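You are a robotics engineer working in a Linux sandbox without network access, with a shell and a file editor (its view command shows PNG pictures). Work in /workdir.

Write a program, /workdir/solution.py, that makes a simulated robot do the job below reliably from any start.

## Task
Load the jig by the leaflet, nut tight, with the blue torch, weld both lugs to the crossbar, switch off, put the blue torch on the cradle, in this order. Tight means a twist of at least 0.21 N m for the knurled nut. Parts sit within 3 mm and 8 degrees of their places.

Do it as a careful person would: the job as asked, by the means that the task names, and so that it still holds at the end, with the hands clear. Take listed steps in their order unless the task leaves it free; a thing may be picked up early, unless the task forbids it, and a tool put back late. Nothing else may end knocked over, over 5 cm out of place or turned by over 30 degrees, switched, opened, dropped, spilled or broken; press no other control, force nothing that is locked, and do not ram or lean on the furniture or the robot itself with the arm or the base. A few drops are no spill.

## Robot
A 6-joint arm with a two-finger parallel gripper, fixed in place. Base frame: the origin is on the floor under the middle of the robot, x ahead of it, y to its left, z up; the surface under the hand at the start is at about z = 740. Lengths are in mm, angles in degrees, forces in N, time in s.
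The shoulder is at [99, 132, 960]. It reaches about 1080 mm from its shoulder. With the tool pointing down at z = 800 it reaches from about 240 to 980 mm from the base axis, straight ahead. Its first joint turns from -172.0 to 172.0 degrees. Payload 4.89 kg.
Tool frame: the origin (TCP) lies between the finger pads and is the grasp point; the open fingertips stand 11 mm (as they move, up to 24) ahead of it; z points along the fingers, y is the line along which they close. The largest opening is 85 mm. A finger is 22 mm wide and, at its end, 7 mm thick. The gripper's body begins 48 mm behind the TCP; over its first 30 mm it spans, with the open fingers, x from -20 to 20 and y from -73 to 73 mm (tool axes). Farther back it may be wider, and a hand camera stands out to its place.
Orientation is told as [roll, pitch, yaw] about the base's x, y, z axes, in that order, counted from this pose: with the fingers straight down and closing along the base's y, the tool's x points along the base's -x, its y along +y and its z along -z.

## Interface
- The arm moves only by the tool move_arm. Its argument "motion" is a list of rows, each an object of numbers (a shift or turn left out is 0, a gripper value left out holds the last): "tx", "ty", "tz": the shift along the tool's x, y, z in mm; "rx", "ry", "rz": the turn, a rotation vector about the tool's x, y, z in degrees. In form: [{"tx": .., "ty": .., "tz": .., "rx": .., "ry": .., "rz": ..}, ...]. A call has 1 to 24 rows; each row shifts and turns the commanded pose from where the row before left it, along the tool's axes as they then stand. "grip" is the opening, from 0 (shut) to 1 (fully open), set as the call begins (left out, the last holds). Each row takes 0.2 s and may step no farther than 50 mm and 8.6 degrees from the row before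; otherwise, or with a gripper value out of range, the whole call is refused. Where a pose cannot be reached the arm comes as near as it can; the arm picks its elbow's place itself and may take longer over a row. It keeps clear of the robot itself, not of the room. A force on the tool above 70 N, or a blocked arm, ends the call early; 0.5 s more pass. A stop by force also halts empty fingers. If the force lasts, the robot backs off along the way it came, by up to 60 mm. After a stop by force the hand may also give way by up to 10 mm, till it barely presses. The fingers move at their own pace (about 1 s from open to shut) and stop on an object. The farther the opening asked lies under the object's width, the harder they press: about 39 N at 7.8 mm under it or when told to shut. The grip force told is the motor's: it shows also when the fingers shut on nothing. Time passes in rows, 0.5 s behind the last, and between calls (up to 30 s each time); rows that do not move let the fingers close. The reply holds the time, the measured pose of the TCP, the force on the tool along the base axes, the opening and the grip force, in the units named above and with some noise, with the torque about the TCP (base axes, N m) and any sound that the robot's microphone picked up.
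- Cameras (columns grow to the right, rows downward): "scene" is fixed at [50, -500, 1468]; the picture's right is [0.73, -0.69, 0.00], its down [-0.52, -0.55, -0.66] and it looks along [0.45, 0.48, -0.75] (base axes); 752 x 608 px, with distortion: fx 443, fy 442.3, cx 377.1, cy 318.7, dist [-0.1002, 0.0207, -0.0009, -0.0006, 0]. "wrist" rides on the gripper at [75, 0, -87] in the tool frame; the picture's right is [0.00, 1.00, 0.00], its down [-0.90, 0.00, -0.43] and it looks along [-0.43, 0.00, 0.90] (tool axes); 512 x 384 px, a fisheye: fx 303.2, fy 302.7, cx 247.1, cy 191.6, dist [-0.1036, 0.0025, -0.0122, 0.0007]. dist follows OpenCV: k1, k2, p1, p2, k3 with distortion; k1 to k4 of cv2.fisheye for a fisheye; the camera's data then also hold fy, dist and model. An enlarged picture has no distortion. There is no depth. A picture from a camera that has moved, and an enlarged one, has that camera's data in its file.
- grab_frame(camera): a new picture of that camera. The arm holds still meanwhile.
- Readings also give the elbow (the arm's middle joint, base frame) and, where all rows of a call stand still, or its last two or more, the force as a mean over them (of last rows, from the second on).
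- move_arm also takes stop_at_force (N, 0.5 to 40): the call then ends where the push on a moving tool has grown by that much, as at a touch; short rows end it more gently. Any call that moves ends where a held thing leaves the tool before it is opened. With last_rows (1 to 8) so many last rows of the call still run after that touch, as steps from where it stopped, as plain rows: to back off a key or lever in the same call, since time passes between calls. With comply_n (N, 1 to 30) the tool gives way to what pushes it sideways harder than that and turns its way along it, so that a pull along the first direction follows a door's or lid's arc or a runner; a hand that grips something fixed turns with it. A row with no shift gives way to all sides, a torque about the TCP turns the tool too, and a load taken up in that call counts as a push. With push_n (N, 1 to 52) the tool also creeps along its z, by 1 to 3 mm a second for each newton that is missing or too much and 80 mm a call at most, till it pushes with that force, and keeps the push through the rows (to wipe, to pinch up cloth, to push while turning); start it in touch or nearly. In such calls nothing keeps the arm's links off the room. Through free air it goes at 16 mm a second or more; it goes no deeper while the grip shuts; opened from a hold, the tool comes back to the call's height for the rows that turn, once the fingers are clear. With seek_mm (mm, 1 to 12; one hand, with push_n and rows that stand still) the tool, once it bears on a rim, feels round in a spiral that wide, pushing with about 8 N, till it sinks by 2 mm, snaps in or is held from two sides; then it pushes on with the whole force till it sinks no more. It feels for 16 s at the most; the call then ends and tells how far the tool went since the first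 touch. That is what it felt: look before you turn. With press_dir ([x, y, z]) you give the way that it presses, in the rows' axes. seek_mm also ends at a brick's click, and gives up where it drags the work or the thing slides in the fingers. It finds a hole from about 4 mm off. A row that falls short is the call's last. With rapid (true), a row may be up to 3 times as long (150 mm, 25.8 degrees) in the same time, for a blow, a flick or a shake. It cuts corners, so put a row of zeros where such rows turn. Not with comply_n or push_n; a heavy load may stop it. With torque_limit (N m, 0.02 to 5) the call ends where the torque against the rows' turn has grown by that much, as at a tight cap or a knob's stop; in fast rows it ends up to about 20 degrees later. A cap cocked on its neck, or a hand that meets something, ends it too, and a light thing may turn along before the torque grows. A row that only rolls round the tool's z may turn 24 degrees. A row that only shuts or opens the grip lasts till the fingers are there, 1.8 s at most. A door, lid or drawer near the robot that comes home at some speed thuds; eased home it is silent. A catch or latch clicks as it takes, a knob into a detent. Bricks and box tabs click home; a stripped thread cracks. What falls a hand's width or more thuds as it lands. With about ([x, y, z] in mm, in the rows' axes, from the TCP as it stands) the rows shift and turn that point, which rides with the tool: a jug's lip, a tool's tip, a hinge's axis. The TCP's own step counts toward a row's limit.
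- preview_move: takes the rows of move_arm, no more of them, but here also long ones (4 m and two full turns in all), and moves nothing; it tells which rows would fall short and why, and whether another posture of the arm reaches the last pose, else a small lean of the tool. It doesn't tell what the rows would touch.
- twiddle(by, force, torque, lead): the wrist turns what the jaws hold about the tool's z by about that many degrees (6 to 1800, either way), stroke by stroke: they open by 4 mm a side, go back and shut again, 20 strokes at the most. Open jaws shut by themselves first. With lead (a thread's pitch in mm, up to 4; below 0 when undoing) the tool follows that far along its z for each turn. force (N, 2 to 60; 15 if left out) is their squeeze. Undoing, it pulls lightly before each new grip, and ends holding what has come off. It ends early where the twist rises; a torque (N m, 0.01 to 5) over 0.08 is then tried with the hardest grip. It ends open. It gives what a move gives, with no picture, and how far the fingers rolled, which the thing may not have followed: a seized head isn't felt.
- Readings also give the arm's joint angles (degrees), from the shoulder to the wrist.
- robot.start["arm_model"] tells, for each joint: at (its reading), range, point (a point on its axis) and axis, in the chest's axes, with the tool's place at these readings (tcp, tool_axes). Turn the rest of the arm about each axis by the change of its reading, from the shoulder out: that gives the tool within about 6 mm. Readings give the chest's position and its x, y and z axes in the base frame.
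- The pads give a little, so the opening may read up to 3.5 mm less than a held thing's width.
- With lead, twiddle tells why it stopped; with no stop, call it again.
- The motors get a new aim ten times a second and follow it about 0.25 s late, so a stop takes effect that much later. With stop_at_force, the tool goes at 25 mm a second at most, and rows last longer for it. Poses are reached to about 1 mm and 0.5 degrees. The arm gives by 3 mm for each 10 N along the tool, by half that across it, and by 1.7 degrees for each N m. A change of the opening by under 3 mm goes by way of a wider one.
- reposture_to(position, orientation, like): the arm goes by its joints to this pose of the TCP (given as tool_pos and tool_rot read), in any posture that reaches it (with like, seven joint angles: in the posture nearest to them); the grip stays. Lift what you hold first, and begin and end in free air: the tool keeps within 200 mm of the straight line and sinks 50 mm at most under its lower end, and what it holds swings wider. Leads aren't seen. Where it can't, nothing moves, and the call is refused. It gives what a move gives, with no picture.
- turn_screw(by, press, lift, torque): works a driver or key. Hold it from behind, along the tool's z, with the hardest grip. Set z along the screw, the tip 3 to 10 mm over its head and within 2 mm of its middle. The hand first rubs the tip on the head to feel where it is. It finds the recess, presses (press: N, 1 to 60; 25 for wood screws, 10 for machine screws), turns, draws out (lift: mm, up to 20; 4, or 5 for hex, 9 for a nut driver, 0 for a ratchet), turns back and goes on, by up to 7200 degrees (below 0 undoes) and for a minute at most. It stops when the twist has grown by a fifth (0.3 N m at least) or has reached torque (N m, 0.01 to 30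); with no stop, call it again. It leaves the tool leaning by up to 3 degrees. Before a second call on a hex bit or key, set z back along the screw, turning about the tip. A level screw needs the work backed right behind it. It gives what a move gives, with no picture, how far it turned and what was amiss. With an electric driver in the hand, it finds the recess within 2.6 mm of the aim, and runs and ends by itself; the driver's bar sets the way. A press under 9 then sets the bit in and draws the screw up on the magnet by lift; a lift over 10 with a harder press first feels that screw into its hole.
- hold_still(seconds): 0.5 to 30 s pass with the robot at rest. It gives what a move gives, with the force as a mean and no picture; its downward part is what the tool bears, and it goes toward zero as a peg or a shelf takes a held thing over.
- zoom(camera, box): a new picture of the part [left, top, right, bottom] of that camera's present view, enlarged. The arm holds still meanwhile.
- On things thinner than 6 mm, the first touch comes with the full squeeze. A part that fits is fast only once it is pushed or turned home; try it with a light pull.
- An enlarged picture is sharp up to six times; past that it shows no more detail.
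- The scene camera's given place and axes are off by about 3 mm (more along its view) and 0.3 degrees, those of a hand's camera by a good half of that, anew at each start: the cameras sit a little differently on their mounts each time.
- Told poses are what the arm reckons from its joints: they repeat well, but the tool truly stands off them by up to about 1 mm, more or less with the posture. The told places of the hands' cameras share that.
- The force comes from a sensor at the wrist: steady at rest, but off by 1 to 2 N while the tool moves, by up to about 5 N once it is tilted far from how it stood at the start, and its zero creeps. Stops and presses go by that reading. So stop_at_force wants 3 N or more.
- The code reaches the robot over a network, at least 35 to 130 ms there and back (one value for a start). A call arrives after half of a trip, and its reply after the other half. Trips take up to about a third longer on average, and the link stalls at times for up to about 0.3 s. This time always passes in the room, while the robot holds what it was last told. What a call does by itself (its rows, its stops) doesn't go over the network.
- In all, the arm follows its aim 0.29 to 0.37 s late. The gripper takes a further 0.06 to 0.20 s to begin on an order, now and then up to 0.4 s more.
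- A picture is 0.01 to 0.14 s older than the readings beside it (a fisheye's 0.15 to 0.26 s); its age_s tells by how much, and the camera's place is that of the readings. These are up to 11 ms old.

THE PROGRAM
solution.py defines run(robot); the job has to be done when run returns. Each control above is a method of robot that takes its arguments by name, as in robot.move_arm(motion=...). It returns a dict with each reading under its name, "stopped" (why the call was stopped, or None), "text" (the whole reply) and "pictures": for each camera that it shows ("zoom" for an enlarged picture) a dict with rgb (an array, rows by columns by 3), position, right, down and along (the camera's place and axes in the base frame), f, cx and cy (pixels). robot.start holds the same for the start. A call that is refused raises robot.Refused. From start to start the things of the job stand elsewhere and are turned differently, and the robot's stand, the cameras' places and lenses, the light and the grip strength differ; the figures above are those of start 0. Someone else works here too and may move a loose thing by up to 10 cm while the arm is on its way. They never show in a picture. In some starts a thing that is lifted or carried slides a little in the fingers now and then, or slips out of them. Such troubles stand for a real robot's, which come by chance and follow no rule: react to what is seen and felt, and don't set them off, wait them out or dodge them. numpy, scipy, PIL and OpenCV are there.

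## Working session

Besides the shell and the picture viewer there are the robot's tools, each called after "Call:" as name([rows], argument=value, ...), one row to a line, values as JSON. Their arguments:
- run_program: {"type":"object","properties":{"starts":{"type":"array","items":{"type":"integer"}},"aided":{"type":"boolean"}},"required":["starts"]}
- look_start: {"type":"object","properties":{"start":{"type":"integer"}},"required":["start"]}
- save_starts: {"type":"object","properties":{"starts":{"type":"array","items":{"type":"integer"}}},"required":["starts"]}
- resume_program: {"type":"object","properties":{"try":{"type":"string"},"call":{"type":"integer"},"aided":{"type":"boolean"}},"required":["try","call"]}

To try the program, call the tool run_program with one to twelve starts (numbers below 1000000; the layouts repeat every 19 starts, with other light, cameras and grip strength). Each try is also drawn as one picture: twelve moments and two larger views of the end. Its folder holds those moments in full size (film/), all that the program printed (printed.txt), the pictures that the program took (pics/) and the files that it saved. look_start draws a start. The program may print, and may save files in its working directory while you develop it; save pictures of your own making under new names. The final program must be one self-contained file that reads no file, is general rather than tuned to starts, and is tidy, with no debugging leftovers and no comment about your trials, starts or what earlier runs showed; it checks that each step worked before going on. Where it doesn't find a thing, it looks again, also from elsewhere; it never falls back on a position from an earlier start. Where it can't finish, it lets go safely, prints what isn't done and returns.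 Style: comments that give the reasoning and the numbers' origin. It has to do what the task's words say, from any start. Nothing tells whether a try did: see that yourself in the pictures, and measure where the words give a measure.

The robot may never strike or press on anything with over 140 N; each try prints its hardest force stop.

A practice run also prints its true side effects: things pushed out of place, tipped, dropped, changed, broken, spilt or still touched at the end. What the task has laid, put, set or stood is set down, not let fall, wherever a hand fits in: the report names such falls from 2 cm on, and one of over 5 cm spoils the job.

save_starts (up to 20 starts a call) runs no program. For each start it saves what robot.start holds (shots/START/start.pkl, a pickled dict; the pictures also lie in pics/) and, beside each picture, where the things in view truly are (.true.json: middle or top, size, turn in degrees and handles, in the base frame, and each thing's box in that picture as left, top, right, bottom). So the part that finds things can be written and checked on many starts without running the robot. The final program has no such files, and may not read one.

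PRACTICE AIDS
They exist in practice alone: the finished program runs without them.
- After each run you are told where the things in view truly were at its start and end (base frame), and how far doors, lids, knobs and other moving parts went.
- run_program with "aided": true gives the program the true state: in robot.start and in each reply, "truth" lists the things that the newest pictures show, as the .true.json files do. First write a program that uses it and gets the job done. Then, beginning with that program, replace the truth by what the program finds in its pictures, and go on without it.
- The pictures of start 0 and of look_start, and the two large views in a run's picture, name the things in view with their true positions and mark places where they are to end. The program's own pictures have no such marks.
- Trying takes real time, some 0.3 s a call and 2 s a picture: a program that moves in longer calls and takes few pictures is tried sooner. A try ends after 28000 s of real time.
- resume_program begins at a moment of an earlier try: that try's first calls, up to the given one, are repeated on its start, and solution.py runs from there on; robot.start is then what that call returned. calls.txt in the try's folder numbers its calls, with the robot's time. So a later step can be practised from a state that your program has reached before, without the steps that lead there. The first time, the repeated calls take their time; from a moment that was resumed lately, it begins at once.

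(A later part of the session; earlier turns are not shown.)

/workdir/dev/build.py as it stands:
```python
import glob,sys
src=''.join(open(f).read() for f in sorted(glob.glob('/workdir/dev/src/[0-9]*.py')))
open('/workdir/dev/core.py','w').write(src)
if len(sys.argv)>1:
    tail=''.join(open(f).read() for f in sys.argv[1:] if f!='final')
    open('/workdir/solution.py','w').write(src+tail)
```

```bash
cd /workdir; sed -n 1,330p dev/src/7_*.py
```

```text
# ---------------------------------------------------------------- the job

FIRM = 15  # a push at which a move that should be free is broken off, if it may rub a little
SEATED = 2.5  # how near to its place a part has to come; the job allows 3


class Workshop:
    """What the robot knows of the room, and how it moves and looks in it."""

    def __init__(self, robot):
        self.robot, self.arm = robot, Arm(robot)
        self.jig = None
        self.fixed = []  # (shape, pose) of the jig, the furniture and the parts loaded so far
        self.loose = []  # (part, pose) of those still lying about
        self.vacated = []  # where parts have been picked up
        self.mirages = []  # where a survey saw a part that a close look didn't bear out
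        self.bumps = []  # (shape, pose) of where the fingertips met something unseen in this step
        self.held = None  # (shape, the tool in its frame)
        self.drags = 0
        self.overviews = {}  # the first survey from each set of places
        self.stale = True  # whether the loose parts have to be looked for before the next step

    def others(self, *without):
        return [thing for thing in self.fixed + self.loose + self.bumps if thing not in without]

    def last_joint(self):
        return self.arm.reading["joint angles"][-1]

    def hand(self, *openings):
        """Points of the hand at these openings, or as it is, and of what it holds, in the tool's frame."""
        points = [hand_points(width) for width in {min(85, round(w)) for w in openings or [self.arm.opening]}]
        if self.held:
            shape, grip = self.held
            points.append(grip.inverse(shape.body))
        return np.vstack(points)

    def check(self, stop=None):
        """After a move: is the load still in the fingers, and did the move get to its end?"""
        if self.held and self.arm.opening < 5:
            name, self.held = self.held[0].name, None
            raise Lost(f"the {name} slipped out of the fingers")
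        if stop:
            raise Upset(stop)

    def rise(self):
        """Up to cruising height."""
        top = way_out(self.arm.pose, self.hand(), Solids(self.others()))[1]
        if norm(top.p - self.arm.pose.p) > 2:
            self.check(self.arm.feel(top, FIRM, 10))

    def travel(self, target, opening=None, down=True, rest=0):
        """Up, across and, slowly and ready to stop at a touch, down to the target."""
        self.rise()
        openings, grip = [self.arm.opening], {}
        if opening is not None:
            openings, grip = openings + [opening], {"grip": opening / 85}
        room = Solids(self.others())
        top = way_out(target, self.hand(openings[-1]), room)[1]
        self.check(self.arm.follow(route(self.arm.pose, top, self.hand(*openings), room), rest, **grip))
        if down and top is not target:
            self.check(self.arm.follow(between(top, target, 10), rest, stop_at_force=TOUCH))

    def look(self, point, yaw, pitch, distance, half):
        """A picture of a point; where the view is out of reach, the camera looks out to it from nearer the robot."""
        room = Solids(self.others())
        for less in range(0, 45, 5):
            tool = viewpoint(point, yaw, pitch - less, distance)
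            if clearance(tool, hand_points(85), room) > 12 and wrist_cost(tool) < math.inf:
                self.travel(tool, 85, rest=2)
                return self.arm.picture(point, half)
        return None

    def close_up(self, shape, pose, others):
        """Two near pictures of a thing, from different sides."""
        points = pose(shape.points)
        half = max(50, shape.radius + 15)
        views = stereo_views(points[::len(points) // 40 + 1], max(240, 2.2 * half), Solids(others), self.last_joint())
        pictures = []
        for tool in sorted(views, key=lambda tool: norm(tool.p - self.arm.pose.p)):
            self.travel(tool, 85, rest=2)
            pictures.append(self.arm.picture((points.min(0) + points.max(0)) / 2, half))
        return pictures

    def glimpses(self):
        """The pictures of the start, then more from a sweep round the robot."""
        for camera in ("wrist", "scene"):
            yield Picture(self.robot.start["pictures"][camera])
        begin = heading(self.arm.pose.p)
        for step in (0, 35, -35, 70, -70, 105, -105):
            azimuth = begin - math.copysign(1, begin) * step
            tool = Pose(turn(Z * azimuth) @ vec(560, 0, TABLE + 340), tool_down(azimuth))
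            if posture(tool):
                self.travel(tool, rest=2)
                yield Picture(self.robot.grab_frame(camera="wrist")["pictures"]["wrist"])

    def find_jig(self):
        """Find the jig, and learn from it how the hand camera truly sits."""
        for rough in filter(None, map(spot_jig, self.glimpses())):
            for skew in (0, 15):
                self.fixed, facing = [(JIG, rough)], heading(rough.R[:, 0]) + skew
                views = ((-90, 10), (0, 10), (90, 10), (0, -20))
                pictures = [self.look(rough.p, facing + yaw, pitch, 300, 140) for yaw, pitch in views]
                pictures = [picture for picture in pictures if picture]
                jig, mount, score = calibrate(JIG, rough, pictures, CAMERA)
                if score > 0.8 and len(pictures) >= 3:
                    self.jig, self.arm.mount, self.fixed = jig, mount, [(JIG, jig)]
                    return True
        raise GiveUp("the jig wasn't found")

    def seems(self, part, pose):
        """Whether a part only seems to be there: the jig's label and the cradle's foot have the look of brass."""
        yellow = Solids([(Shape().block((-112, 40, 0), (10, 28, 40)), self.jig),
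                         (Shape().block((0, 0, -90), (75, 36, 40)), dict(self.fixed)[CRADLE])])
        return ((part in (NUT, SPACER) and yellow.distance(pose.p)[0] < 0)
                or any(part is seen and norm(pose.p - place.p) < 10 for seen, place in self.mirages))

    def missing(self):
        return [part for part in PARTS if sum(shape is part for shape, _ in self.fixed + self.loose) < part.count]

    def adopt(self, sighted, least):
        """Note the best of some (score, part, pose) as loose parts, so far as they are missing and don't overlap."""
        for score, part, pose in sorted(sighted, key=lambda s: -s[0]):
            if (score > least and part in self.missing() and not self.seems(part, pose)
                    and not known_already(part, pose, self.loose)
                    and Solids(self.loose).distance(pose(part.body)).min() > -3
                    and all(norm(pose.p - place.p) > 8 for _, place in self.loose)):
                self.loose.append((part, squared(part, pose)))

    def survey(self, du, dv):
        """Look over the whole table; (du, dv) shifts the places looked from."""
        # The pictures are 340 wide on the table and overlap by a third.
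        lanes = [self.jig((u + du, v * side + dv, -16))
                 for u, side in ((-35, 1), (195, -1)) for v in range(-460, 461, 230)]
        if norm(lanes[-1] - self.arm.pose.p) < norm(lanes[0] - self.arm.pose.p):
            lanes.reverse()
        pictures = [self.look(point, heading(self.jig.R[:, 0]), 10, 430, 170) for point in lanes]
        return Overview([picture for picture in pictures if picture], self.jig((90, 0, 0)), (310, 700), self.jig.R)

    def track_down(self, part, before, now):
        """Look closely at what has turned up between two surveys from the same places, till a lost part is found."""
        known = [thing for thing in self.fixed + self.loose + self.vacated if thing[0] in (LEAFLET, *PARTS)]
        for spot in itertools.islice(novelties(before, now, known), 5):
            if part in self.missing():
                with contextlib.suppress(Upset):
                    pictures = self.close_up(part, Pose(spot), self.others())
                    pose, score = pinpoint(part, Pose(spot), pictures, self.others())
                    self.adopt([(score, part, pose)], 0.52)

    def find_parts(self, overview, needed, before):
        """Look for the parts where they were, then at what has changed, then everywhere."""
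        again = []
        for part, pose in self.loose + self.vacated:
            score, pose = confirm(part, pose, overview.pictures, self.fixed)
            again.append((score, part, pose))
        self.loose = []
        self.adopt(again, 0.45)
        if before:
            self.track_down(needed, before, overview)
        for count in (8, 24):
            # The floors are the table and the boards or the jig.
            self.adopt(again + [found for part in self.missing() for found in candidates(
                part, [overview], self.others(), count if part.round else count // 2, part.rests, (0, 15))], 0.38)

    def take_stock(self, needed):
        """Survey till all is found; after two surveys it is enough to have found the part needed next."""
        for attempt, shift in enumerate(((0, 0), (40, 115), (-50, -70), (70, 40), (-20, 160))):
            overview, before = self.survey(*shift), self.overviews.get(shift)
            self.overviews.setdefault(shift, overview)
            if CRADLE not in dict(self.fixed):
                self.fixed = find_fixtures(overview, self.jig) or self.fixed
            if CRADLE in dict(self.fixed):
                self.find_parts(overview, needed, before)
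            overview.layers.clear()
            if not self.missing() or (attempt and needed in dict(self.loose)):
                self.stale = False
                return
            if attempt == 2:
                self.mirages = []
        raise GiveUp(f"no {needed.name} was found")

    def free_places(self, part, R, room):
        """Poses of a part, turned by R, on the table with room for the fingers; the nearest to the jig first."""
        spots = sorted(grid(range(-60, 181, 40), range(-480, 481, 30), [-16]), key=norm)
        poses = [resting(part, self.jig(spot), R) for spot in spots]
        return [pose for pose in poses if room.distance(pose(part.body), 40).min() > (20 if part is BAR else 35)]

    def release(self, opening, up):
        self.held = None
        self.arm.grip(opening)
        self.check(self.arm.feel(raised(self.arm.pose, up), FIRM))

    def regard_held(self):
        """See how the thing truly sits in the fingers now."""
        shape, grip = self.held
        expected = self.arm.pose @ grip.inverse
        picture = self.arm.picture(expected(shape.points).mean(0), shape.radius + 20)
        pose, score = in_fingers(shape, expected, picture, self.others())
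        if score < 0.35:
            raise Upset(f"the {shape.name} doesn't sit in the fingers as it should")
        self.held = shape, pose.inverse @ picture.tool


class Loader(Workshop):
    """Takes parts from where they lie to where they belong."""

    def examine(self, thing):
        """Take a close look at a loose part. Returns its new entry and the pictures."""
        part, guess = thing
        pictures = self.close_up(part, guess, self.others(thing))
        pose, score = pinpoint(part, guess, pictures, self.others(thing))
        self.loose.remove(thing)
        if score < 0.45:
            self.mirages.append(thing)
            raise Lost(f"the {part.name} isn't where it was seen")
        self.loose.append((part, pose))
        return self.loose[-1], pictures

    def plan(self, thing, goals, *without):
        return plan_carry(*thing, goals, Solids(self.others(thing, *without)), self.last_joint())

    def plan_aside(self, thing, goal=None):
        """A plan to set a part down on a free spot of the table; with a goal, so that it can go there next."""
        part, pose = thing
        room = Solids(self.others(thing))
        rest = part.rests[0]
        if part.round and pose.axis[2] < 0.2:
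            rest = part.rests[1]  # upside down, it takes two quarter turns, with a rest on its side in between
        elif part is BAR and pose.axis[2] < 0.7:
            rest = turn(X * 35)  # the hand can't roll it all the way, but set on its edge past 45 degrees it tips over
        yaws = [0] if part.round and rest[2, 2] > 0.9 else range(0, 360, 45)
        free = [self.free_places(part, turn(Z * yaw) @ rest, room)[:32:8] for yaw in yaws]
        for places in itertools.zip_longest(*free):
            plans = []
            for there in filter(None, places):
                plan = self.plan(thing, alike(part, there))
                onward = plan and goal and plan_carry(part, there, alike(part, goal), room, 0)
                if onward or (plan and not goal):
                    plans.append((plan.cost + (onward.cost if onward else 0), plan))
            if plans:
                return min(plans, key=lambda option: option[0])[1]
        return None

    def pick(self, thing, pictures, plan):
        part, others = thing[0], self.others(thing)
        up = headroom(part, plan.grip, plan.start)
        self.travel(raised(plan.start @ plan.grip, up), plan.opening, rest=2)
        # A last look from just above: the part may have been moved while the arm was on its way.
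        pictures = pictures + [self.arm.picture(plan.start.p, part.radius + 20)]
        slack = (2, 2, 0.5, 0.5, 0.5, 0.1 if part.round else 2)
        pose, score = fit(part, plan.start, pictures, others, slack, reaches=(1.5, 0.8))
        self.loose.remove(thing)
        if any(seen.score(pose) < min(0.4, 0.65 * score) for seen in sightings(part, pose, pictures[-1:], others)):
            raise Lost(f"the {part.name} has been moved")
        tool = pose @ plan.grip
        self.loose.append((part, squared(part, pose)))
        self.check(self.arm.move(raised(tool, up)))
        if self.arm.feel(tool, step=4) and norm(self.arm.pose.p - tool.p) > 2.5:
            # It isn't known which finger met it, so the next grip keeps off the places of both.
            for side in (1, -1):
                spot = vec(0, side * (plan.opening / 2 + 3.5), fingertip(plan.opening) + 2)
                self.bumps.append((Shape().block(spot, (11, 3.5, 2)), self.arm.pose))
            self.arm.feel(raised(self.arm.pose, up), FIRM)
            raise Upset(f"the fingers met something on the way to the {part.name}")
        self.arm.grip(0)
        self.vacated.append(self.loose.pop())
        self.bumps = []
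        if not -4 < self.arm.opening - part.width < 2:
            self.release(plan.opening, up)
            raise Lost(f"the fingers didn't close on the {part.name}")
        self.held = part, plan.grip @ Pose(tool.inverse(self.arm.pose.p) * (1, 0, 1))
        self.check(self.arm.feel(raised(tool, up), FIRM, 4))

    def put(self, goal, depth):
        """Lower the held part over its guide till it sits, and let go. Where it misses, try round about."""
        part = self.held[0]
        # A lug passes the crossbar's top edge 2.5 mm off, and comes in sideways just over its peg.
        aside = self.jig.R @ vec(0, -2.5, 0) if part is LUG else vec(0, 0, 0)
        # The first shifted try is away from the crossbar.
        misses = np.array(ring(0.9, 0, 4) + ring(1.7, 0, 6)) @ (self.jig.R @ turn(Z * -90)).T
        for attempt, miss in enumerate([vec(0, 0, 0)] * 2 + list(misses)):
            if not miss.any():
                self.travel((goal @ self.held[1]).shifted(Z * (depth + 5) + aside), down=False, rest=2)
                self.regard_held()
            tool = (goal @ self.held[1]).shifted(miss)
            if clearance(tool, hand_points(part.width), Solids(self.others())) < 0:
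                raise Upset(f"the {part.name} has shifted too far in the fingers")
            over = tool.shifted(Z * (depth + 3))
            if not (self.arm.feel(over.shifted(aside), step=8) or self.arm.move(over)):
                stop = self.arm.feel(tool.shifted(-3 * Z), 8, max(2, (depth + 7) / 23))
                if not stop and norm(self.arm.pose.p - tool.p) > 5:
                    self.check(f"the arm falls short of the {part.name}'s place")
            self.check()
            if SEATED < self.arm.pose.p[2] - tool.p[2] < depth - 6:
                self.ease_home(tool)
            here = self.arm.pose.p
            # A part that stops again, well onto its guide, may only hang lower in the fingers than it seemed to.
            if here[2] - tool.p[2] < (min(7, depth - 7) if attempt else SEATED):
                return self.release(part.width + 8, headroom(part, self.held[1], goal))
            self.check(self.arm.feel(Pose(np.r_[here[:2], max(over.p[2], here[2] + 3)], tool.R), FIRM))
        raise Upset(f"the {part.name} won't go to its place")

    def ease_home(self, tool):
        """Work a part that binds on its guide farther down, giving way sideways."""
        for _ in range(3):
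            here = self.arm.pose
            self.arm.move(here.shifted(Z * (tool.p[2] - 2 - here.p[2])), 1.5, stop_at_force=16, comply_n=2.5)
            self.check()
            if self.arm.pose.p[2] - tool.p[2] < SEATED or here.p[2] - self.arm.pose.p[2] < 1:
                return

    def lay(self, pose):
        """Lower the held part till it touches the table, and let go."""
        part, grip = self.held
        self.travel((pose @ grip).shifted(Z * 30))
        self.arm.feel((pose @ grip).shifted(-6 * Z), step=2)
        self.check()
        self.loose.append((part, squared(part, pose)))
        self.release(part.width + 8, headroom(part, grip, pose))

    def set_down(self):
        """Set the held part on a free spot of the table just as it hangs, to take it anew from there."""
        (part, grip), room = self.held, Solids(self.others())
        poses = self.free_places(part, (self.arm.pose @ grip.inverse).R, room)[:30]
        if not poses:
            raise Upset(f"the table has no room for the {part.name}")
        self.lay(max(poses, key=lambda pose: min(6, clearance((pose @ grip).shifted(Z * 10), self.hand(), room))))

    def drag(self, thing):
```

```bash
cd /workdir; sed -n 330,700p dev/src/7_*.py; cat dev/tail.py dev/drop.py dev/resume.py dev/dbg.py
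```

```text
    def drag(self, thing):
        """Draw a part that offers no grip to a better place by its top, favouring another way each time."""
        part, pose = thing
        self.drags += 1
        plan = plan_drag(part, pose, Solids(self.others(thing)), turn(Z * 100 * self.drags) @ X)
        if not plan:
            raise Lost(f"the fingers can't get at the {part.name}")
        tool, shift = plan
        self.travel(tool.shifted(Z * 15), 0)
        self.arm.feel(tool.shifted(-6 * Z), 4, 2)
        self.arm.move(self.arm.pose.shifted(shift), 3, push_n=15 if part is BAR else 6)
        self.loose[self.loose.index(thing)] = part, pose.shifted(shift)
        self.check(self.arm.move(self.arm.pose.shifted(Z * 25), 10))

    def set_aside(self, thing, goal=None):
        thing, pictures = self.examine(thing)
        plan = self.plan_aside(thing, goal)
        if not plan:
            return self.drag(thing)
        self.pick(thing, pictures, plan)
        self.lay(plan.goal)

    def make_room(self, thing, goal):
        """Move what keeps a part from its place: the part itself to a handier spot, or else its neighbour."""
        part, pose = thing
        if not self.plan_aside(thing, goal):
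            for other in self.loose:
                near = min(norm(other[1].p - place.p) for place in (pose, goal)) < other[0].radius + 120
                if other is not thing and near and self.plan(thing, alike(part, goal) + alike(part, pose), other):
                    return self.set_aside(other)
        return self.set_aside(thing, goal)

    def seat(self, part, goal, *without):
        """Where a part truly sits on its guide, and how sure that is."""
        others, slack = self.others(*without), (1, 1, 3, 1, 1, 0.1 if part.round else 3)
        pictures = self.close_up(part, goal, others)
        tries = [fit(part, goal.shifted(Z * up), pictures, others, slack) for up in (0, -8, 6, 12, 20, 30)]
        return max(tries, key=lambda t: t[1] - 0.003 * norm(t[0].p - goal.p))

    def try_step(self, part, place, depth):
        """One go at a step of the leaflet. It tells whether the part is loaded: a go may only make room."""
        if self.held:
            self.set_down()
        if self.stale:
            self.take_stock(part)
        goal = self.jig @ place
        goals = alike(part, goal)
        # Of two alike, the one nearer the jig goes first: it is the likelier to be in the way.
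        things = sorted((t for t in self.loose if t[0] is part), key=lambda t: norm(t[1].p - self.jig.p))
        if not things:
            raise Lost(f"no {part.name} is in sight")
        thing = next((t for t in things if self.plan(t, goals)), things[0])
        for other in self.loose:
            if other is not thing and Solids([other]).distance(goal(part.body)).min() < 4:
                return self.set_aside(other)
        thing, pictures = self.examine(thing)
        plan = self.plan(thing, goals)
        if not plan and self.bumps:
            self.bumps = []
            raise Lost(f"something unseen is in the way to the {part.name}")
        if not plan:
            return self.make_room(thing, goal)
        self.pick(thing, pictures, plan)
        self.put(plan.goal, depth)
        pose, score = self.seat(part, goal)
        if score < 0.45:
            raise Lost(f"the {part.name} isn't seen in its place")
        # The job allows 3 mm and 8 degrees. A nut may rest at any height on the thread.
        if norm(pose.p - goal.p) > (9 if part is NUT else 2.8) or angle(pose.axis, goal.axis) > 5:
            self.loose.append((part, squared(part, pose)))
            raise Upset(f"the {part.name} doesn't sit right")
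        self.fixed.append((part, goal))
        return True

    def try_tighten(self):
        """Run the nut down. It is tight when the twist has risen and it is seen to lie on the strap."""
        nut, tight = dict(self.fixed)[NUT], self.jig((0, 38, 64))
        # The fingertips end 3.5 above the strap.
        grips = [Pose(nut.p + Z * (fingertip(NUT.width) - 4.5), tool_down(yaw)) for yaw in range(0, 360, 15)]
        tool = min(grips, key=wrist_cost)
        self.travel(tool.shifted(Z * 20), NUT.width + 16)
        self.check(self.arm.move(tool.shifted(Z * 20)) or self.arm.feel(tool, step=2))
        for _ in range(6):
            # 0.3 N m leaves a margin over the 0.21 asked for. The stud is an M8: 1.25 mm a turn.
            self.arm.reading = self.robot.twiddle(by=1800, force=15, torque=0.3, lead=1.25)
            if self.arm.reading["stopped"] or tool.p[2] - self.arm.pose.p[2] > nut.p[2] - tight[2] + 2:
                break
        firm = "torque" in (self.arm.reading["stopped"] or "")
        self.release(NUT.width + 16, 25)
        pose, score = self.seat(NUT, Pose(tight), self.fixed[-1])
        self.fixed[-1] = NUT, Pose(np.r_[tight[:2], np.clip(pose.p[2], tight[2], nut.p[2])]) if score > 0.45 else nut
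        return firm and score > 0.45 and pose.p[2] - tight[2] < SEATED


class Welder(Loader):
    """Works the torch. Its button clicks on and off; one hand can press it only while the cradle bears the torch."""

    def __init__(self, robot):
        super().__init__(robot)
        self.live = False
        self.home = None  # the torch's pose on the cradle
        self.taken = None  # the grip in which it left the cradle
        self.regrips = 0
        self.unwelded = {}  # for each seam, a picture from before
        self.gaps = collections.Counter()  # for each seam, how many passes in a row left a gap

    def torch_things(self):
        return [thing for thing in self.fixed if thing[0] in (TORCH, LEAD)]

    def note_torch(self, pose):
        self.fixed = [thing for thing in self.fixed if thing not in self.torch_things()]
        if pose:
            self.fixed += [(TORCH, pose), (LEAD, pose)]

    def locate_torch(self):
        guess, others = dict(self.fixed).get(TORCH, self.home), self.others(*self.torch_things())
        pictures = self.close_up(TORCH, guess, others)
        tries = [fit(TORCH, guess @ Pose(X * along), pictures, others, (4, 4, 3, 3, 2, 4)) for along in (0, 8, -8)]
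        pose, score = max(tries, key=lambda t: t[1])
        if score < 0.4:
            raise Upset("the torch isn't seen on its cradle")
        self.note_torch(pose)
        self.home = self.home or pose
        return pose

    def press_button(self):
        """Press the button with the shut fingers; it has switched if it clicked."""
        torch = self.locate_torch()
        room, options = Solids(self.others()), []
        for yaw, pitch in itertools.product(range(0, 360, 30), (0, -10, -20)):
            R = tool_down(heading(torch.R[:, 0]) + yaw, pitch)
            # Leaning fingers press with an edge.
            tool = Pose(torch(BUTTON) - R @ vec(7 if pitch else 0, 0, fingertip(0)), R)
            options.append((wrist_cost(tool, self.last_joint()) + abs(pitch) / 10, tool))
        tool = cheapest(options, lambda tool: crowding(tool.shifted(Z * 10), [0], room, 25))[1]
        if tool is None:
            raise Upset("the button is out of reach")
        self.travel(tool.shifted(Z * 25), 0)
        self.check(self.arm.feel(tool.shifted(Z * 8)))
        self.arm.feel(tool.shifted(-9 * Z), 10, 1)  # the button goes in by 4, and the arm gives by 3
        clicked = "click" in self.arm.reading["text"]
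        self.live ^= clicked
        self.check(self.arm.move(tool.shifted(Z * 25), 10))
        if not clicked:
            raise Upset("the button didn't click")

    def take_torch(self):
        """Grip the handle from above, at its balance; leaning back, if the reach allows, shows the camera more."""
        torch = self.locate_torch()
        room = Solids(self.others(*self.torch_things()))
        options = [((20 - pitch) / 10, Pose((10, 0, 10), tool_down(180, pitch))) for pitch in range(20, -31, -5)]
        grip = cheapest(options, lambda grip: crowding(torch @ grip, (30, 54), room, 40))[1]
        if grip is None:
            raise Upset("the torch is out of reach")
        tool = torch @ grip
        self.travel(tool.shifted(Z * 40), 54)
        self.check(self.arm.move(tool.shifted(Z * 40)) or self.arm.feel(tool))
        self.arm.grip(0)
        if not 26 < self.arm.opening < 33:
            self.release(54, 40)
            raise Upset("the fingers didn't close on the torch")
        self.note_torch(None)
        self.taken = grip @ Pose(tool.inverse(self.arm.pose.p) * (1, 0, 1))
        self.held = TORCH, self.taken
        self.check(self.arm.feel(tool.shifted(Z * 30), FIRM + 3))  # it weighs 3 N

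    def rest_torch(self):
        """Lower the torch into its cradle till that bears it, and let go."""
        self.travel((self.home @ self.held[1]).shifted(Z * 30), down=False, rest=2)
        self.regard_held()
        tool = self.home @ self.held[1]
        self.check(self.arm.feel(tool.shifted(Z * 22)) or self.arm.move(tool.shifted(Z * 22)))
        self.arm.feel(tool.shifted(-5 * Z), 8, 1.5)
        self.check()
        if self.arm.pose.p[2] - tool.p[2] > 4:
            self.arm.feel(tool.shifted(Z * 30), FIRM + 3)
            raise Upset("the torch doesn't sink into its cradle")
        self.note_torch(self.home)
        self.release(54, 40)

    def view_seam(self, seam):
        """A picture down into a seam's corner, past the side of the held torch."""
        self.travel(viewpoint(seam((0, -50, 0)), heading(seam.R[:, 0]) - 90, 20, 290, -17), rest=2)
        return self.arm.picture(seam.p, 34)

    def run_bead(self, seam, first, last):
        """Lead the wire along the corner. The welder's label asks for 3 to 8 mm/s: a millimetre a row makes 5."""
        level = seam.R @ turn(Z * 90)  # a level torch points its nozzle into the corner at 50 degrees

        def tool(u, back=0):
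            return Pose(seam((u, -0.9, 0.4)) - level @ (WIRE_TIP + back * NOZZLE), level) @ self.held[1]

        self.travel(tool(first + 2.5, 25), rest=2)
        self.regard_held()
        # From one picture the wire of a torch that has slid is less sure than that of one fresh from the cradle.
        if norm(self.held[1].inverse.p - self.taken.inverse.p) > 3 and self.regrips < 2:
            self.regrips += 1
            self.rest_torch()
            raise Upset("the torch slid in the fingers")
        self.check(self.arm.move(tool(first + 2.5, 10), 10, rest=1))
        run = [tool(u) for u in np.arange(first, last - 0.1, -1.02)]
        self.check(self.arm.follow([tool(first + 1.5, 3)] + run + [tool(last - 1, 8), tool(last - 1, 25)]))

    def try_weld(self, middle):
        """Weld a lug's 44 mm seam, or the stretch of it that shows no bead yet."""
        seam = self.jig @ Pose((middle, -20, 28))
        if not self.held:
            if not self.live:
                self.press_button()
            self.take_torch()
        picture = self.view_seam(seam)
        # A bead changes over a third of the strip; without one, next to nothing changes.
        bare = np.flatnonzero(bead_cover(self.unwelded.setdefault(middle, picture), picture, seam) < 0.12)
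        if len(bare):
            self.run_bead(seam, 5.5 * bare[-1] - 16, 5.5 * bare[0] - 22.5)
            bare = np.flatnonzero(bead_cover(self.unwelded[middle], self.view_seam(seam), seam) < 0.12)
        if len(bare) == 8:
            self.live = False
            self.rest_torch()
            raise Upset("the torch struck no arc")
        self.gaps[middle] = self.gaps[middle] + 1 if len(bare) else 0
        return self.gaps[middle] in (0, 3)  # yet more passes might burn through the tube

    def try_switch_off(self):
        if self.held and self.held[0] is TORCH:
            self.rest_torch()
        if self.live:
            self.press_button()
        return True

    def try_put_away(self):
        """Take the torch, now off, and put it squarely on its cradle for good."""
        if not self.held:
            self.take_torch()
        self.rest_torch()
        return norm(self.locate_torch().p - self.home.p) < 8

    def try_empty_hand(self):
        if self.held and self.held[0] is not TORCH:
            self.set_down()
        return self.try_switch_off()

    def withdraw(self):
        if self.held:
            # Nothing better has worked: lower the thing till it bears on something, and let go.
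            self.arm.feel(self.arm.pose.shifted(Z * (TABLE - 5 - lowest(self.arm.pose, self.hand()))))
            self.release(self.arm.opening + 10, 50)
        if self.jig:
            self.travel(Pose(self.jig((0, -100, 260)), tool_down(heading(self.jig.p))), 85)
        return True

    def persist(self, action, *arguments):
        """Try an action till it tells that it worked."""
        for _ in range(12):
            try:
                if action(*arguments):
                    return
            except (Upset, self.robot.Refused) as upset:
                print("Once more:", upset)
                self.stale |= isinstance(upset, Lost)
        raise GiveUp("it went wrong too often")


def run(robot):
    job = Welder(robot)
    agenda = ([("find the jig", job.find_jig)]
              + [(f"load a {step.part.name}", job.try_step, *step) for step in STEPS]
              + [("tighten the nut", job.try_tighten),
                 ("weld the first lug", job.try_weld, 45), ("weld the second lug", job.try_weld, -45),
                 ("switch off", job.try_switch_off), ("put the torch on the cradle", job.try_put_away)])
    # However the job goes, the torch is left off and the hand empty and out of the way.
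    closing = [("set down the load and leave the torch off", job.try_empty_hand), ("take the hand away", job.withdraw)]
    undone = []
    for item in agenda + closing:
        name, action, *arguments = item
        if undone and item not in closing:
            undone.append(name)
            continue
        try:
            job.persist(action, *arguments)
        except GiveUp as reason:
            print(f"Can't {name}: {reason}.")
            undone.append(name)
    if any(job.gaps.values()):
        undone.append("close a gap in a bead")
    print(f"Not done: {', '.join(undone)}." if undone else "The job is done.")


# ================= DEBUG TAIL
import pickle, time, traceback, sys
LOG=[]; _T=[0.0]; TRUTH={}
def fmt(v): return np.array2string(np.asarray(v,float),precision=1,suppress_small=True,floatmode='fixed').replace('  ',' ').replace('[ ','[')
class Spy:
    def __init__(s,r): s.r=r; s.start=r.start; s.Refused=r.Refused; s.n=0; s.job=None; s.z=0
    def __getattr__(s,name):
        f=getattr(s.r,name)
        def g(**kw):
            s.n+=1; s.z+=name=='zoom'; r=f(**kw); _T[0]=r.get('t',_T[0])
            for t in r.get('truth') or []:
                if 'centre' in t: TRUTH.setdefault(t['name'],[]).insert(0,t)
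            if 'tool_pos' in r:
                opts={k:(round(v,2) if isinstance(v,float) else v) for k,v in kw.items() if k!='motion'}
                extra=[l[:110] for l in r['text'].split('\n') if l.startswith(('heard','fingers rolled','the tool went'))]
                j=s.job and s.job.jig
                LOG.append('  #%d t%.0f %s %d %s J%s rot%s F%s T%s op%.1f g%.0f %s %s'%(s.n,r['t'],name[:4],len(kw.get('motion',[])),opts or '',fmt(j.inverse(r['tool_pos']) if j else r['tool_pos']),fmt(r['tool_rot']),fmt(r['contact_force']),r['wrist_torque'],r['opening'],r['grasp_force'],(r['stopped'] or '')[:150],extra or ''))
            else: LOG.append('  #%d %s z%d'%(s.n,name,s.z))
            return r
        return g
def say(*a):
    line='[%d t%.0f] '%(SPY.n,_T[0])+' '.join(map(str,a)); LOG.append(line); return line
def print(*a): sys.stdout.write(say(*a)[:170]+'\n')
PICS=[]
def keep(tag,pictures,**kw):
    PICS.append(dict(tag=tag,n=SPY.n,pics=[dict(lens={k:v for k,v in p.lens.items() if k!='rgb'},tool=(p.tool.p,p.tool.R),cam=(p.camera.p,p.camera.R),op=p.opening,n=p.n) for p in pictures],**kw))
def P(p): return (p.p,p.R)
def W(L): return [(a.name,b.p,b.R) for a,b in L]
def wrapf(owner,name,after):
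    d=globals() if owner is None else None
    f=d[name] if d else getattr(owner,name)
    def g(*a,**k):
        r=f(*a,**k); after(r,*a); return r
    if d: d[name]=g
    else: setattr(owner,name,g)
def JJ(p): return fmt(SPY.job.jig.inverse(p))
wrapf(Arm,'picture',lambda r,*a: setattr(r,'n',SPY.z))
wrapf(None,'calibrate',lambda r,*a: say('cal',fmt(r[0].p),'%.1f'%heading(r[0].R[:,0]),fmt(r[1].p-CAMERA.p),'%.2f'%r[2]))
_ov=[None]
wrapf(Overview,'__init__',lambda r,o,p,c,h,*a: np.size(h)>1 and _ov.__setitem__(0,p))
wrapf(Workshop,'find_parts',lambda r,j,*a: keep('survey',_ov[0],shape='jig',pose=P(j.jig),others=W(j.fixed),loose=W(j.loose)) or say('survey',len(j.fixed),*['%s%s%s'%(a.name[:3],fmt(j.jig.inverse(b.p).round()).replace('.0',''),'/%d'%angle(b.axis,Z) if b.axis[2]<.99 else '') for a,b in j.loose]))
wrapf(None,'pinpoint',lambda r,part,g,pics,o: (say('exam',part.name,JJ(r[0].p),'tilt %.0f'%angle(r[0].axis,Z),'%.2f'%r[1]),keep('exam',pics,shape=part.name,pose=P(r[0]),guess=P(g),others=W(o))))
def _inf(r,sh,e,pic,o):
    say('hand',sh.name,fmt(pic.tool.R.T@(r[0].p-e.p)),fmt(pic.tool.R.T@turn_of(r[0].R@e.R.T)),'%.2f'%r[1]); keep('hand',[pic],shape=sh.name,pose=P(r[0]),guess=P(e),others=W(o))
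wrapf(None,'in_fingers',_inf)
_last=[None]
wrapf(Workshop,'close_up',lambda r,*a:_last.__setitem__(0,r))
wrapf(Loader,'seat',lambda r,j,part,goal,*w:(say('seat',part.name,fmt(j.jig.R.T@(r[0].p-goal.p)),fmt(turn_of(r[0].R@goal.R.T)),'%.2f'%r[1]),keep('seat',_last[0],shape=part.name,pose=P(r[0]),guess=P(goal),others=W(j.others(*w)))))
wrapf(Welder,'locate_torch',lambda r,j:(say('torch',JJ(r.p),fmt(turn_of(j.jig.R.T@r.R@turn(Z*-90)))),keep('torch',_last[0],shape='torch',pose=P(r),guess=P(r),others=[])))
wrapf(None,'bead_cover',lambda r,a,b,seam: a is b or (say('bead',r.round(2)),keep('bead',[a,b],shape='lug',pose=P(seam),others=[])))
wrapf(Loader,'ease_home',lambda r,j,t: say('ease left %.1f'%(j.arm.pose.p[2]-t.p[2])))
_nov=novelties
def novelties(*a):
    L=list(itertools.islice(_nov(*a),6)); say('novel',*[fmt(SPY.job.jig.inverse(p)[:2].round()).replace('.0','') for p in L]); return iter(L)
wrapf(None,'plan_drag',lambda r,part,*a: say('drag',part.name,r and (JJ(r[0].p),fmt(SPY.job.jig.R.T@r[1]))))
_pick=Loader.pick
def pick(j,thing,pictures,plan):
    say('plan',thing[0].name,'c%.1f lean %d>%d op%d'%(plan.cost,angle((plan.start@plan.grip).axis,-Z),angle((plan.goal@plan.grip).axis,-Z),plan.opening),fmt(plan.grip.p),'to',JJ(plan.goal.p)); return _pick(j,thing,pictures,plan)
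Loader.pick=pick
STATES={}
def state(j): return dict(jig=P(j.jig),mount=P(j.arm.mount),fixed=W(j.fixed),loose=W(j.loose),vacated=W(j.vacated),live=j.live,home=j.home and P(j.home),lens={k:v for k,v in j.arm.lens.items() if k!='rgb'},held=j.held and (j.held[0].name,*P(j.held[1])))
_persist=Welder.persist
def persist(j,action,*a,**k):
    if j.jig: STATES[SPY.n]=state(j)
    say('==',action.__name__,a[0].name if a and hasattr(a[0],'name') else ''); return _persist(j,action,*a,**k)
Welder.persist=persist
wrapf(Workshop,'__init__',lambda r,j,robot:setattr(SPY,'job',j))
_run=run
def main(robot): _run(robot)
def run(robot):
    global SPY
    SPY=Spy(robot)
    try: main(SPY)
    except Exception: sys.stdout.write(say(traceback.format_exc()[-900:]))
    say('cpu %.0f'%time.process_time())
    open('log.txt','w').write('\n'.join(LOG)+'\n'); pickle.dump(dict(pics=PICS,states=STATES),open('dbg.pkl','wb'))

# ===== practice only: let parts go in mid-air to exercise the recovery
import random
_put=Loader.put; DROPPED=collections.Counter(); RNG=random.Random()
def put(j,goal,depth):
    part=j.held[0]
    if not DROPPED: RNG.seed(round(float(j.jig.p[0]*1000)))
    DROPPED['n']+=1
    if depth and DROPPED[part]<1 and RNG.random()<.75:
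        DROPPED[part]+=1
        mode=RNG.random()
        if mode<.65:
            up=RNG.uniform(20,70); j.arm.move(j.arm.pose.shifted(Z*up),10); say('DROP',part.name,'up %.0f'%up)
        else:
            j.rise(); room,points=Solids(j.others()),j.hand()
            top=way_out((goal@j.held[1]).shifted(Z*(depth+5)),points,room)[1]; rows=route(j.arm.pose,top,points,room)
            k=RNG.randint(1,len(rows)); j.arm.follow(rows[:k]); say('DROP',part.name,'row %d/%d'%(k,len(rows)),JJ(j.arm.pose.p))
        j.arm.grip(part.width+10); j.arm.grip(0); j.check()
    return _put(j,goal,depth)
Loader.put=put
"""python3 dev/resume.py RUN CALL test.py : builds solution.py that resumes with the state saved at that call; test.py defines test(job)"""
import sys,pickle,glob,base64,subprocess,zlib
run,call,test=sys.argv[1],int(sys.argv[2]),sys.argv[3]
f=sorted(glob.glob('/workdir/runs/*'+run))[-1]
S=pickle.load(open(f+'/dbg.pkl','rb'))['states']
print('states at',sorted(S))
st=S[call]
code='''
import base64,zlib
ST=pickle.loads(zlib.decompress(base64.b64decode(%r)))
SH={s.name:s for s in list(globals().values()) if isinstance(s,Shape)}
def things(L): return [(SH[n],Pose(p,R)) for n,p,R in L]
def main(robot):
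    robot.start=dict(robot.start,pictures={'wrist':dict(ST['lens'],rgb=np.zeros((384,512,3),np.uint8))})
    j=Welder(robot)
    j.jig,j.arm.mount,j.fixed,j.loose,j.vacated,j.live=Pose(*ST['jig']),Pose(*ST['mount']),things(ST['fixed']),things(ST['loose']),things(ST.get('vacated',[])),ST['live']
    j.home=ST['home'] and Pose(*ST['home']); j.held=ST['held'] and (SH[ST['held'][0]],Pose(*ST['held'][1:]))
    test(j)
'''%base64.b64encode(zlib.compress(pickle.dumps(st))).decode()
open('/tmp/_res.py','w').write(code)
subprocess.run(['python3','/workdir/dev/build.py','/workdir/dev/tail.py','/tmp/_res.py',test])
import sys; sys.path.insert(0,'/workdir/dev')
from viz import *
import core,pickle,glob
SH={s.name:s for s in vars(core).values() if isinstance(s,Shape)}
def folder(run): return sorted(glob.glob('/workdir/runs/*'+run))[-1]
def zooms(run): return sorted(glob.glob(folder(run)+'/pics/*_zoom.png'),key=lambda f:int(f.split('/')[-1].split('_')[0]))
def things(L): return [(SH[n],Pose(p,R)) for n,p,R in L]
def dbg(run):
    f=folder(run); D=pickle.load(open(f+'/dbg.pkl','rb'))
    if '/010_' in f:
        ns=[int(l.split()[0][1:]) for l in open(f+'/log.txt') if l.strip().endswith('zoom')]
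        for e in D['pics']:
            for p in e['pics']: p['n']=ns.index(p['n'])+1
    for e in D['pics']:
        def load(e=e):
            out=[]
            for p in e['pics']:
                fn=zooms(run)[p['n']-1]
                q=Picture(dict(p['lens'],rgb=np.array(Image.open(fn).convert('RGB'))),p['tool'][0],p['op']); q.tool=Pose(*p['tool']); q.camera=Pose(*p['cam']); out.append(q)
            return out
        e['load']=load
    return D
def show(run,ns,size=400,cols=4,marks=True):
    D=dbg(run); ims=[]
    for e in D['pics']:
        if e['n'] in ns:
            ims+=[overlay(p,[(SH[e['shape']],Pose(*e['pose']))] if marks else [],things(e['others']),size=size,text='%s %d'%(e['tag'],e['n'])) for p in e['load']()]
    return ims
def raw(run,ns,size=400): return [Image.open(zooms(run)[n-1]).convert('RGB').resize((size,size)) for n in ns]
if __name__=='__main__':
    montage(show(sys.argv[1],list(map(int,sys.argv[2:]))),4)
```

```bash
cd /workdir; cp -r dev/src dev/src_v021; f=$(ls -d runs/021_start38); ls $f $f/film; grep -n -E "^  #(51[5-9]|52[0-9]) |novel|survey" $f/log.txt | cut -c1-220 | head -50; cat dev/viz.py | head -60
```

```text
runs/021_start38:
calls.txt
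dbg.pkl
film
film.png
log.txt
pics
printed.txt
solution.py

runs/021_start38/film:
00_0s.png
01_75s.png
02_149s.png
03_301s.png
04_522s.png
05_831s.png
06_1246s.png
07_1562s.png
08_1940s.png
09_2522s.png
10_3124s.png
11_3676s.png
32:[28 t41] survey 7 spa[171 -15 -6] pin[-51 -19 37] bus[-117 197  23] spa[105 -430  -7] cro[80 149  4] lug[-1 -423  5] str[93 259  5] nut[113 399 -2]/48 lug[-26 -347  6] pin[91 342 34] bus[167 271 -7]/88
71:[62 t108] novel [16 -8] [56 -4] [-24 -10] [-2 -44] [34 30] [-6 26]
77:[66 t116] survey 7 spa[172 -15 -7] bus[-117 197  23] spa[105 -431  -7] nut[112 398 -2]/50 lug[-26 -347  7] lug[-1 -423  6] str[93 259  6] cro[81 149  3] pin[91 342 33] bus[167 270 -7]/87 pin[26 -7 9]/100
104:[90 t170] novel [18 -8] [58 -2] [-22 -10] [0 -44] [32 30] [44 -40]
130:[110 t241] survey 7 spa[172 -15 -7] bus[-118 197  23] nut[113 399 -2]/50 spa[105 -430  -7] str[92 259  6] lug[-1 -423  6] lug[-25 -347  8] pin[91 343 33] cro[80 149  3] bus[167 270 -7]/86
149:[128 t285] survey 7 spa[105 -430  -7] spa[171 -15 -7] lug[-25 -348  8] pin[91 343 33] nut[112 398 -2]/49 lug[-2 -423  6] str[93 259  7] bus[168 270 -7]/85 cro[80 149  2] bus[-120 197  8] pin[-1 -414  22]
205:[176 t385] novel [14 -8] [54 -2] [-26 -10] [-4 -44] [28 30] [40 -40]
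231:[196 t464] survey 8 spa[171 -15 -7] spa[105 -430  -8] bus[-120 195  7] lug[-25 -347  8] lug[-1 -423  6] nut[113 399 -3]/49 str[93 259  6] cro[81 149  3] bus[167 270 -8]/85
250:[214 t510] novel
251:[214 t510] survey 8 spa[105 -430  -7] lug[-25 -348  8] spa[171 -15 -7] bus[-120 196  8] nut[112 398 -2]/50 lug[-2 -423  6] str[93 259  7] bus[168 270 -8]/86 cro[79 150  2]
272:[234 t544] survey 8 nut[112 399 -3]/51 spa[171 -15 -7] bus[-121 195  8] str[92 259  6] lug[-25 -347  7] spa[106 -431  -6] lug[-2 -423  8] bus[167 270 -7]/88 cro[81 149  2] pin[113 -70 22]
299:[258 t596] novel [18 -8] [58 -2] [-22 -10] [0 -44] [32 30] [44 -40]
325:[278 t672] survey 8 spa[171 -15 -7] bus[-120 195  8] str[93 259  6] nut[113 398 -3]/51 lug[-25 -347  8] spa[105 -430  -7] lug[-1 -423  6] cro[80 149  2] bus[167 270 -7]/85 pin[-7 -429  22]
352:[302 t732] novel [14 -8] [54 -2] [-26 -10] [-4 -44] [28 30] [40 -40]
378:[322 t807] survey 8 spa[172 -15 -7] bus[-121 196  7] spa[105 -430  -7] lug[-25 -347  8] lug[-1 -423  6] str[93 259  6] nut[113 399 -3]/50 cro[81 149  2] bus[167 270 -7]/86
397:[340 t851] novel [-200 194]
403:[344 t860] survey 8 spa[105 -430  -7] spa[171 -16 -7] lug[-25 -348  8] lug[-2 -423  6] nut[113 397 -3]/51 bus[-121 197  8] str[93 259  7] cro[80 149  3] bus[168 271 -8]/86
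424:[364 t903] novel [322 -358] [322 -700] [324 -448]
440:[376 t945] survey 8 nut[113 398 -4]/51 spa[171 -16 -7] spa[105 -430  -7] bus[-121 195  8] lug[-25 -347  7] str[93 259  7] lug[-1 -424  7] cro[81 149  2] bus[168 270 -7]/89 pin[114 -69 37]
467:[400 t1002] novel [16 -8] [56 -2] [-24 -10] [-2 -44] [30 30] [42 -40]
493:[420 t1076] survey 8 spa[171 -15 -6] bus[-120 196  8] lug[-1 -423  6] lug[-25 -347  7] spa[105 -430  -8] str[93 259  6] cro[80 149  2] nut[113 398 -4]/50 bus[167 270 -7]/86
512:[438 t1121] novel
513:[438 t1121] survey 8 spa[171 -15 -7] lug[-25 -348  7] nut[113 398 -3]/50 bus[-120 196  8] lug[-2 -423  6] spa[105 -430  -7] str[93 259  7] bus[168 270 -7]/86 cro[80 150  1] pin[-67 310 21]
540:[462 t1172] novel [18 -8] [58 -2] [-22 -10] [0 -44] [32 30] [44 -40]
566:[482 t1248] survey 8 spa[171 -15 -7] spa[105 -431  -7] bus[-119 196  8] lug[-1 -423  6] lug[-25 -347  8] nut[112 399 -3]/50 str[93 259  7] cro[81 149  2] bus[167 271 -7]/86
585:[500 t1294] novel
586:[500 t1294] survey 8 spa[105 -431  -7] spa[171 -15 -7] lug[-25 -348  8] lug[-2 -423  6] nut[112 398 -2]/50 bus[-120 196  8] str[93 259  7] bus[168 270 -7]/85 cro[80 149  2]
601:  #515 t1321 move 8 {'grip': 1.0} J[-33.8 -70.1 315.5] rot[0.0 10.0 -0.2] F[0.9 -0.6 -1.1] T[0.08, 0.17, -0.02] op84.7 g0  
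602:  #516 zoom z248
603:  #517 t1323 move 8 {'grip': 1.0} J[-33.8 -300.2 314.7] rot[0.1 9.9 -0.2] F[0.3 -1.0 -0.5] T[0.14, 0.05, -0.03] op84.7 g0  
604:  #518 zoom z249
605:  #519 t1326 move 8 {'grip': 1.0} J[-34.0 -530.3 315.0] rot[-0.2 10.1 -0.3] F[0.2 -0.6 -1.4] T[0.07, 0.05, -0.02] op84.7 g0  
606:  #520 zoom z250
607:[520 t1326] novel [316 -236] [322 332] [322 -358]
608:  #521 t1332 move 14 {'grip': 1.0} J[331.2 -302.6 140.5] rot[0.1 -19.8 29.6] F[-0.4 -1.7 -0.1] T[0.24, -0.11, 0.07] op84.7 g0  
609:  #522 zoom z251
610:  #523 t1334 move 6 {'grip': 1.0} J[265.2 -191.0 141.9] rot[0.1 -20.0 30.1] F[-0.2 -1.7 -0.2] T[0.26, -0.09, 0.08] op84.7 g0  
611:  #524 zoom z252
613:  #525 t1352 move 14 {'grip': 1.0} J[337.3 266.0 141.8] rot[0.1 -20.0 30.1] F[-0.7 -1.4 -0.3] T[0.21, -0.14, 0.06] op84.7 g0  
614:  #526 zoom z253
615:  #527 t1355 move 6 {'grip': 1.0} J[271.4 377.9 141.3] rot[0.0 -20.0 30.0] F[-0.1 -2.0 -0.9] T[0.25, -0.08, 0.07] op84.7 g0  
616:  #528 zoom z254
618:  #529 t1372 move 22 {'grip': 1.0} J[336.4 -293.2 141.5] rot[0.1 -5.0 0.0] F[-0.4 -0.9 -0.9] T[0.1, -0.09, 0.03] op84.7 g0  
623:[532 t1374] survey 8 spa[171 -15 -7] nut[113 398 -2]/50 spa[105 -431  -7] bus[-120 195  9] str[92 259  6] lug[-25 -348  7] bus[168 270 -7]/88 cro[81 149  2] lug[-1 -423  7]
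644:[552 t1415] survey 8 spa[105 -430  -7] lug[-1 -424  7] bus[-120 196  8] str[93 259  7] lug[-25 -347  8] spa[171 -15 -7] nut[113 399 -4]/46 cro[81 149  2] bus[167 270 -6]/89 pin[25 -10 12]/100
671:[576 t1464] novel [18 -8] [288 486] [58 -2] [234 396] [258 458] [398 648]
697:[596 t1541] survey 8 spa[171 -15 -7] spa[105 -430  -7] bus[-119 196  8] lug[-1 -423  6] lug[-25 -347  8] str[93 259  7] nut[113 398 -4]/50 cro[81 149  3] bus[167 270 -6]/86 pin[-7 -429  22]
724:[620 t1600] novel [18 -8] [286 560] [218 476] [398 568] [398 482] [58 -2]
735:[628 t1626] survey 8 spa[171 -15 -7] bus[-121 196  7] str[93 260  6] lug[-1 -423  6] nut[113 399 -4]/44 cro[81 149  3] spa[105 -430  -7] lug[-26 -347  8] bus[167 271 -7]/88
754:[646 t1668] novel [398 530] [284 548] [222 468] [358 526] [336 560] [360 462]
from core import *
from PIL import Image, ImageDraw
def overlay(pic,items,others=(),crop=None,size=512,text=''):
    """items: list of (shape,pose); crop: (centre point, half mm)"""
    H,W=pic.rgb.shape[:2]; box=(0,0,W,H)
    if crop is not None:
        c=pic.project(crop[0])[0]; h=crop[1]*pic.lens['f']/norm(np.array(crop[0])-pic.camera.p); box=(c[0]-h,c[1]-h,c[0]+h,c[1]+h)
    k=size/(box[2]-box[0]); A=np.array([[k,0,-k*box[0]],[0,k,-k*box[1]]])
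    im=Image.fromarray(cv2.warpAffine(pic.rgb,A,(size,int(k*(box[3]-box[1])+.5)),flags=cv2.INTER_CUBIC)); d=ImageDraw.Draw(im)
    for shape,pose in items:
        s=Sighting(pic,shape,pose,others)
        if len(s.points):
            for u,v in pic.project(pose(s.points))@A[:,:2].T+A[:,2]: d.rectangle([u-.5,v-.5,u+.5,v+.5],fill=(0,255,0))
    d.text((2,2),text,fill='yellow'); return im
def montage(ims,cols,out='/tmp/a.png'):
    w=max(i.width for i in ims); h=max(i.height for i in ims)
    W=Image.new('RGB',(w*cols,h*((len(ims)+cols-1)//cols)))
    for k,i in enumerate(ims): W.paste(i,((k%cols)*w,(k//cols)*h))
    W.save(out)
def rect(pic,pose,hx,hy,z=0,res=.4,grid=10):
    x,y=np.meshgrid(np.arange(-hx,hx+1e-6,res),np.arange(hy,-hy-1e-6,-res)); P=pose(np.c_[x.ravel(),y.ravel(),np.full(x.size,z)])
    uv=pic.project(P).reshape(*x.shape,2).astype(np.float32)
    im=Image.fromarray(cv2.remap(pic.rgb,uv[...,0],uv[...,1],cv2.INTER_CUBIC)); d=ImageDraw.Draw(im)
    if grid:
        for gx in range(-int(hx//grid)*grid,int(hx)+1,grid):
            for gy in range(-int(hy//grid)*grid,int(hy)+1,grid):
                u,v=(gx+hx)/res,(hy-gy)/res; big=gx%(5*grid)==0 and gy%(5*grid)==0
                d.rectangle([u-big,v-big,u+big,v+big],fill=(255,255,0) if gx or gy else (255,0,0))
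    return im
def matched(pic,shape,pose,others=(),box=None,size=600):
    H,W=pic.rgb.shape[:2]; box=box or (0,0,W,H); k=size/(box[3]-box[1]); A=np.array([[k,0,-k*box[0]],[0,k,-k*box[1]]])
    im=Image.fromarray(cv2.warpAffine(pic.rgb,A,(int(k*(box[2]-box[0])),size),flags=cv2.INTER_CUBIC)); d=ImageDraw.Draw(im)
    s=Sighting(pic,shape,pose,others); tol=max(.5,.8*pic.pixel(pose.p)); off,w,_=s.match(pose,2*tol,True); g=np.sqrt(w)*np.clip(2-abs(off)/tol,0,1)
    for (u,v),q in zip(pic.project(pose(s.points))@A[:,:2].T+A[:,2],g): d.ellipse([u-1.2,v-1.2,u+1.2,v+1.2],fill=(0,255,0) if q>.6 else (255,0,255))
    return im
```

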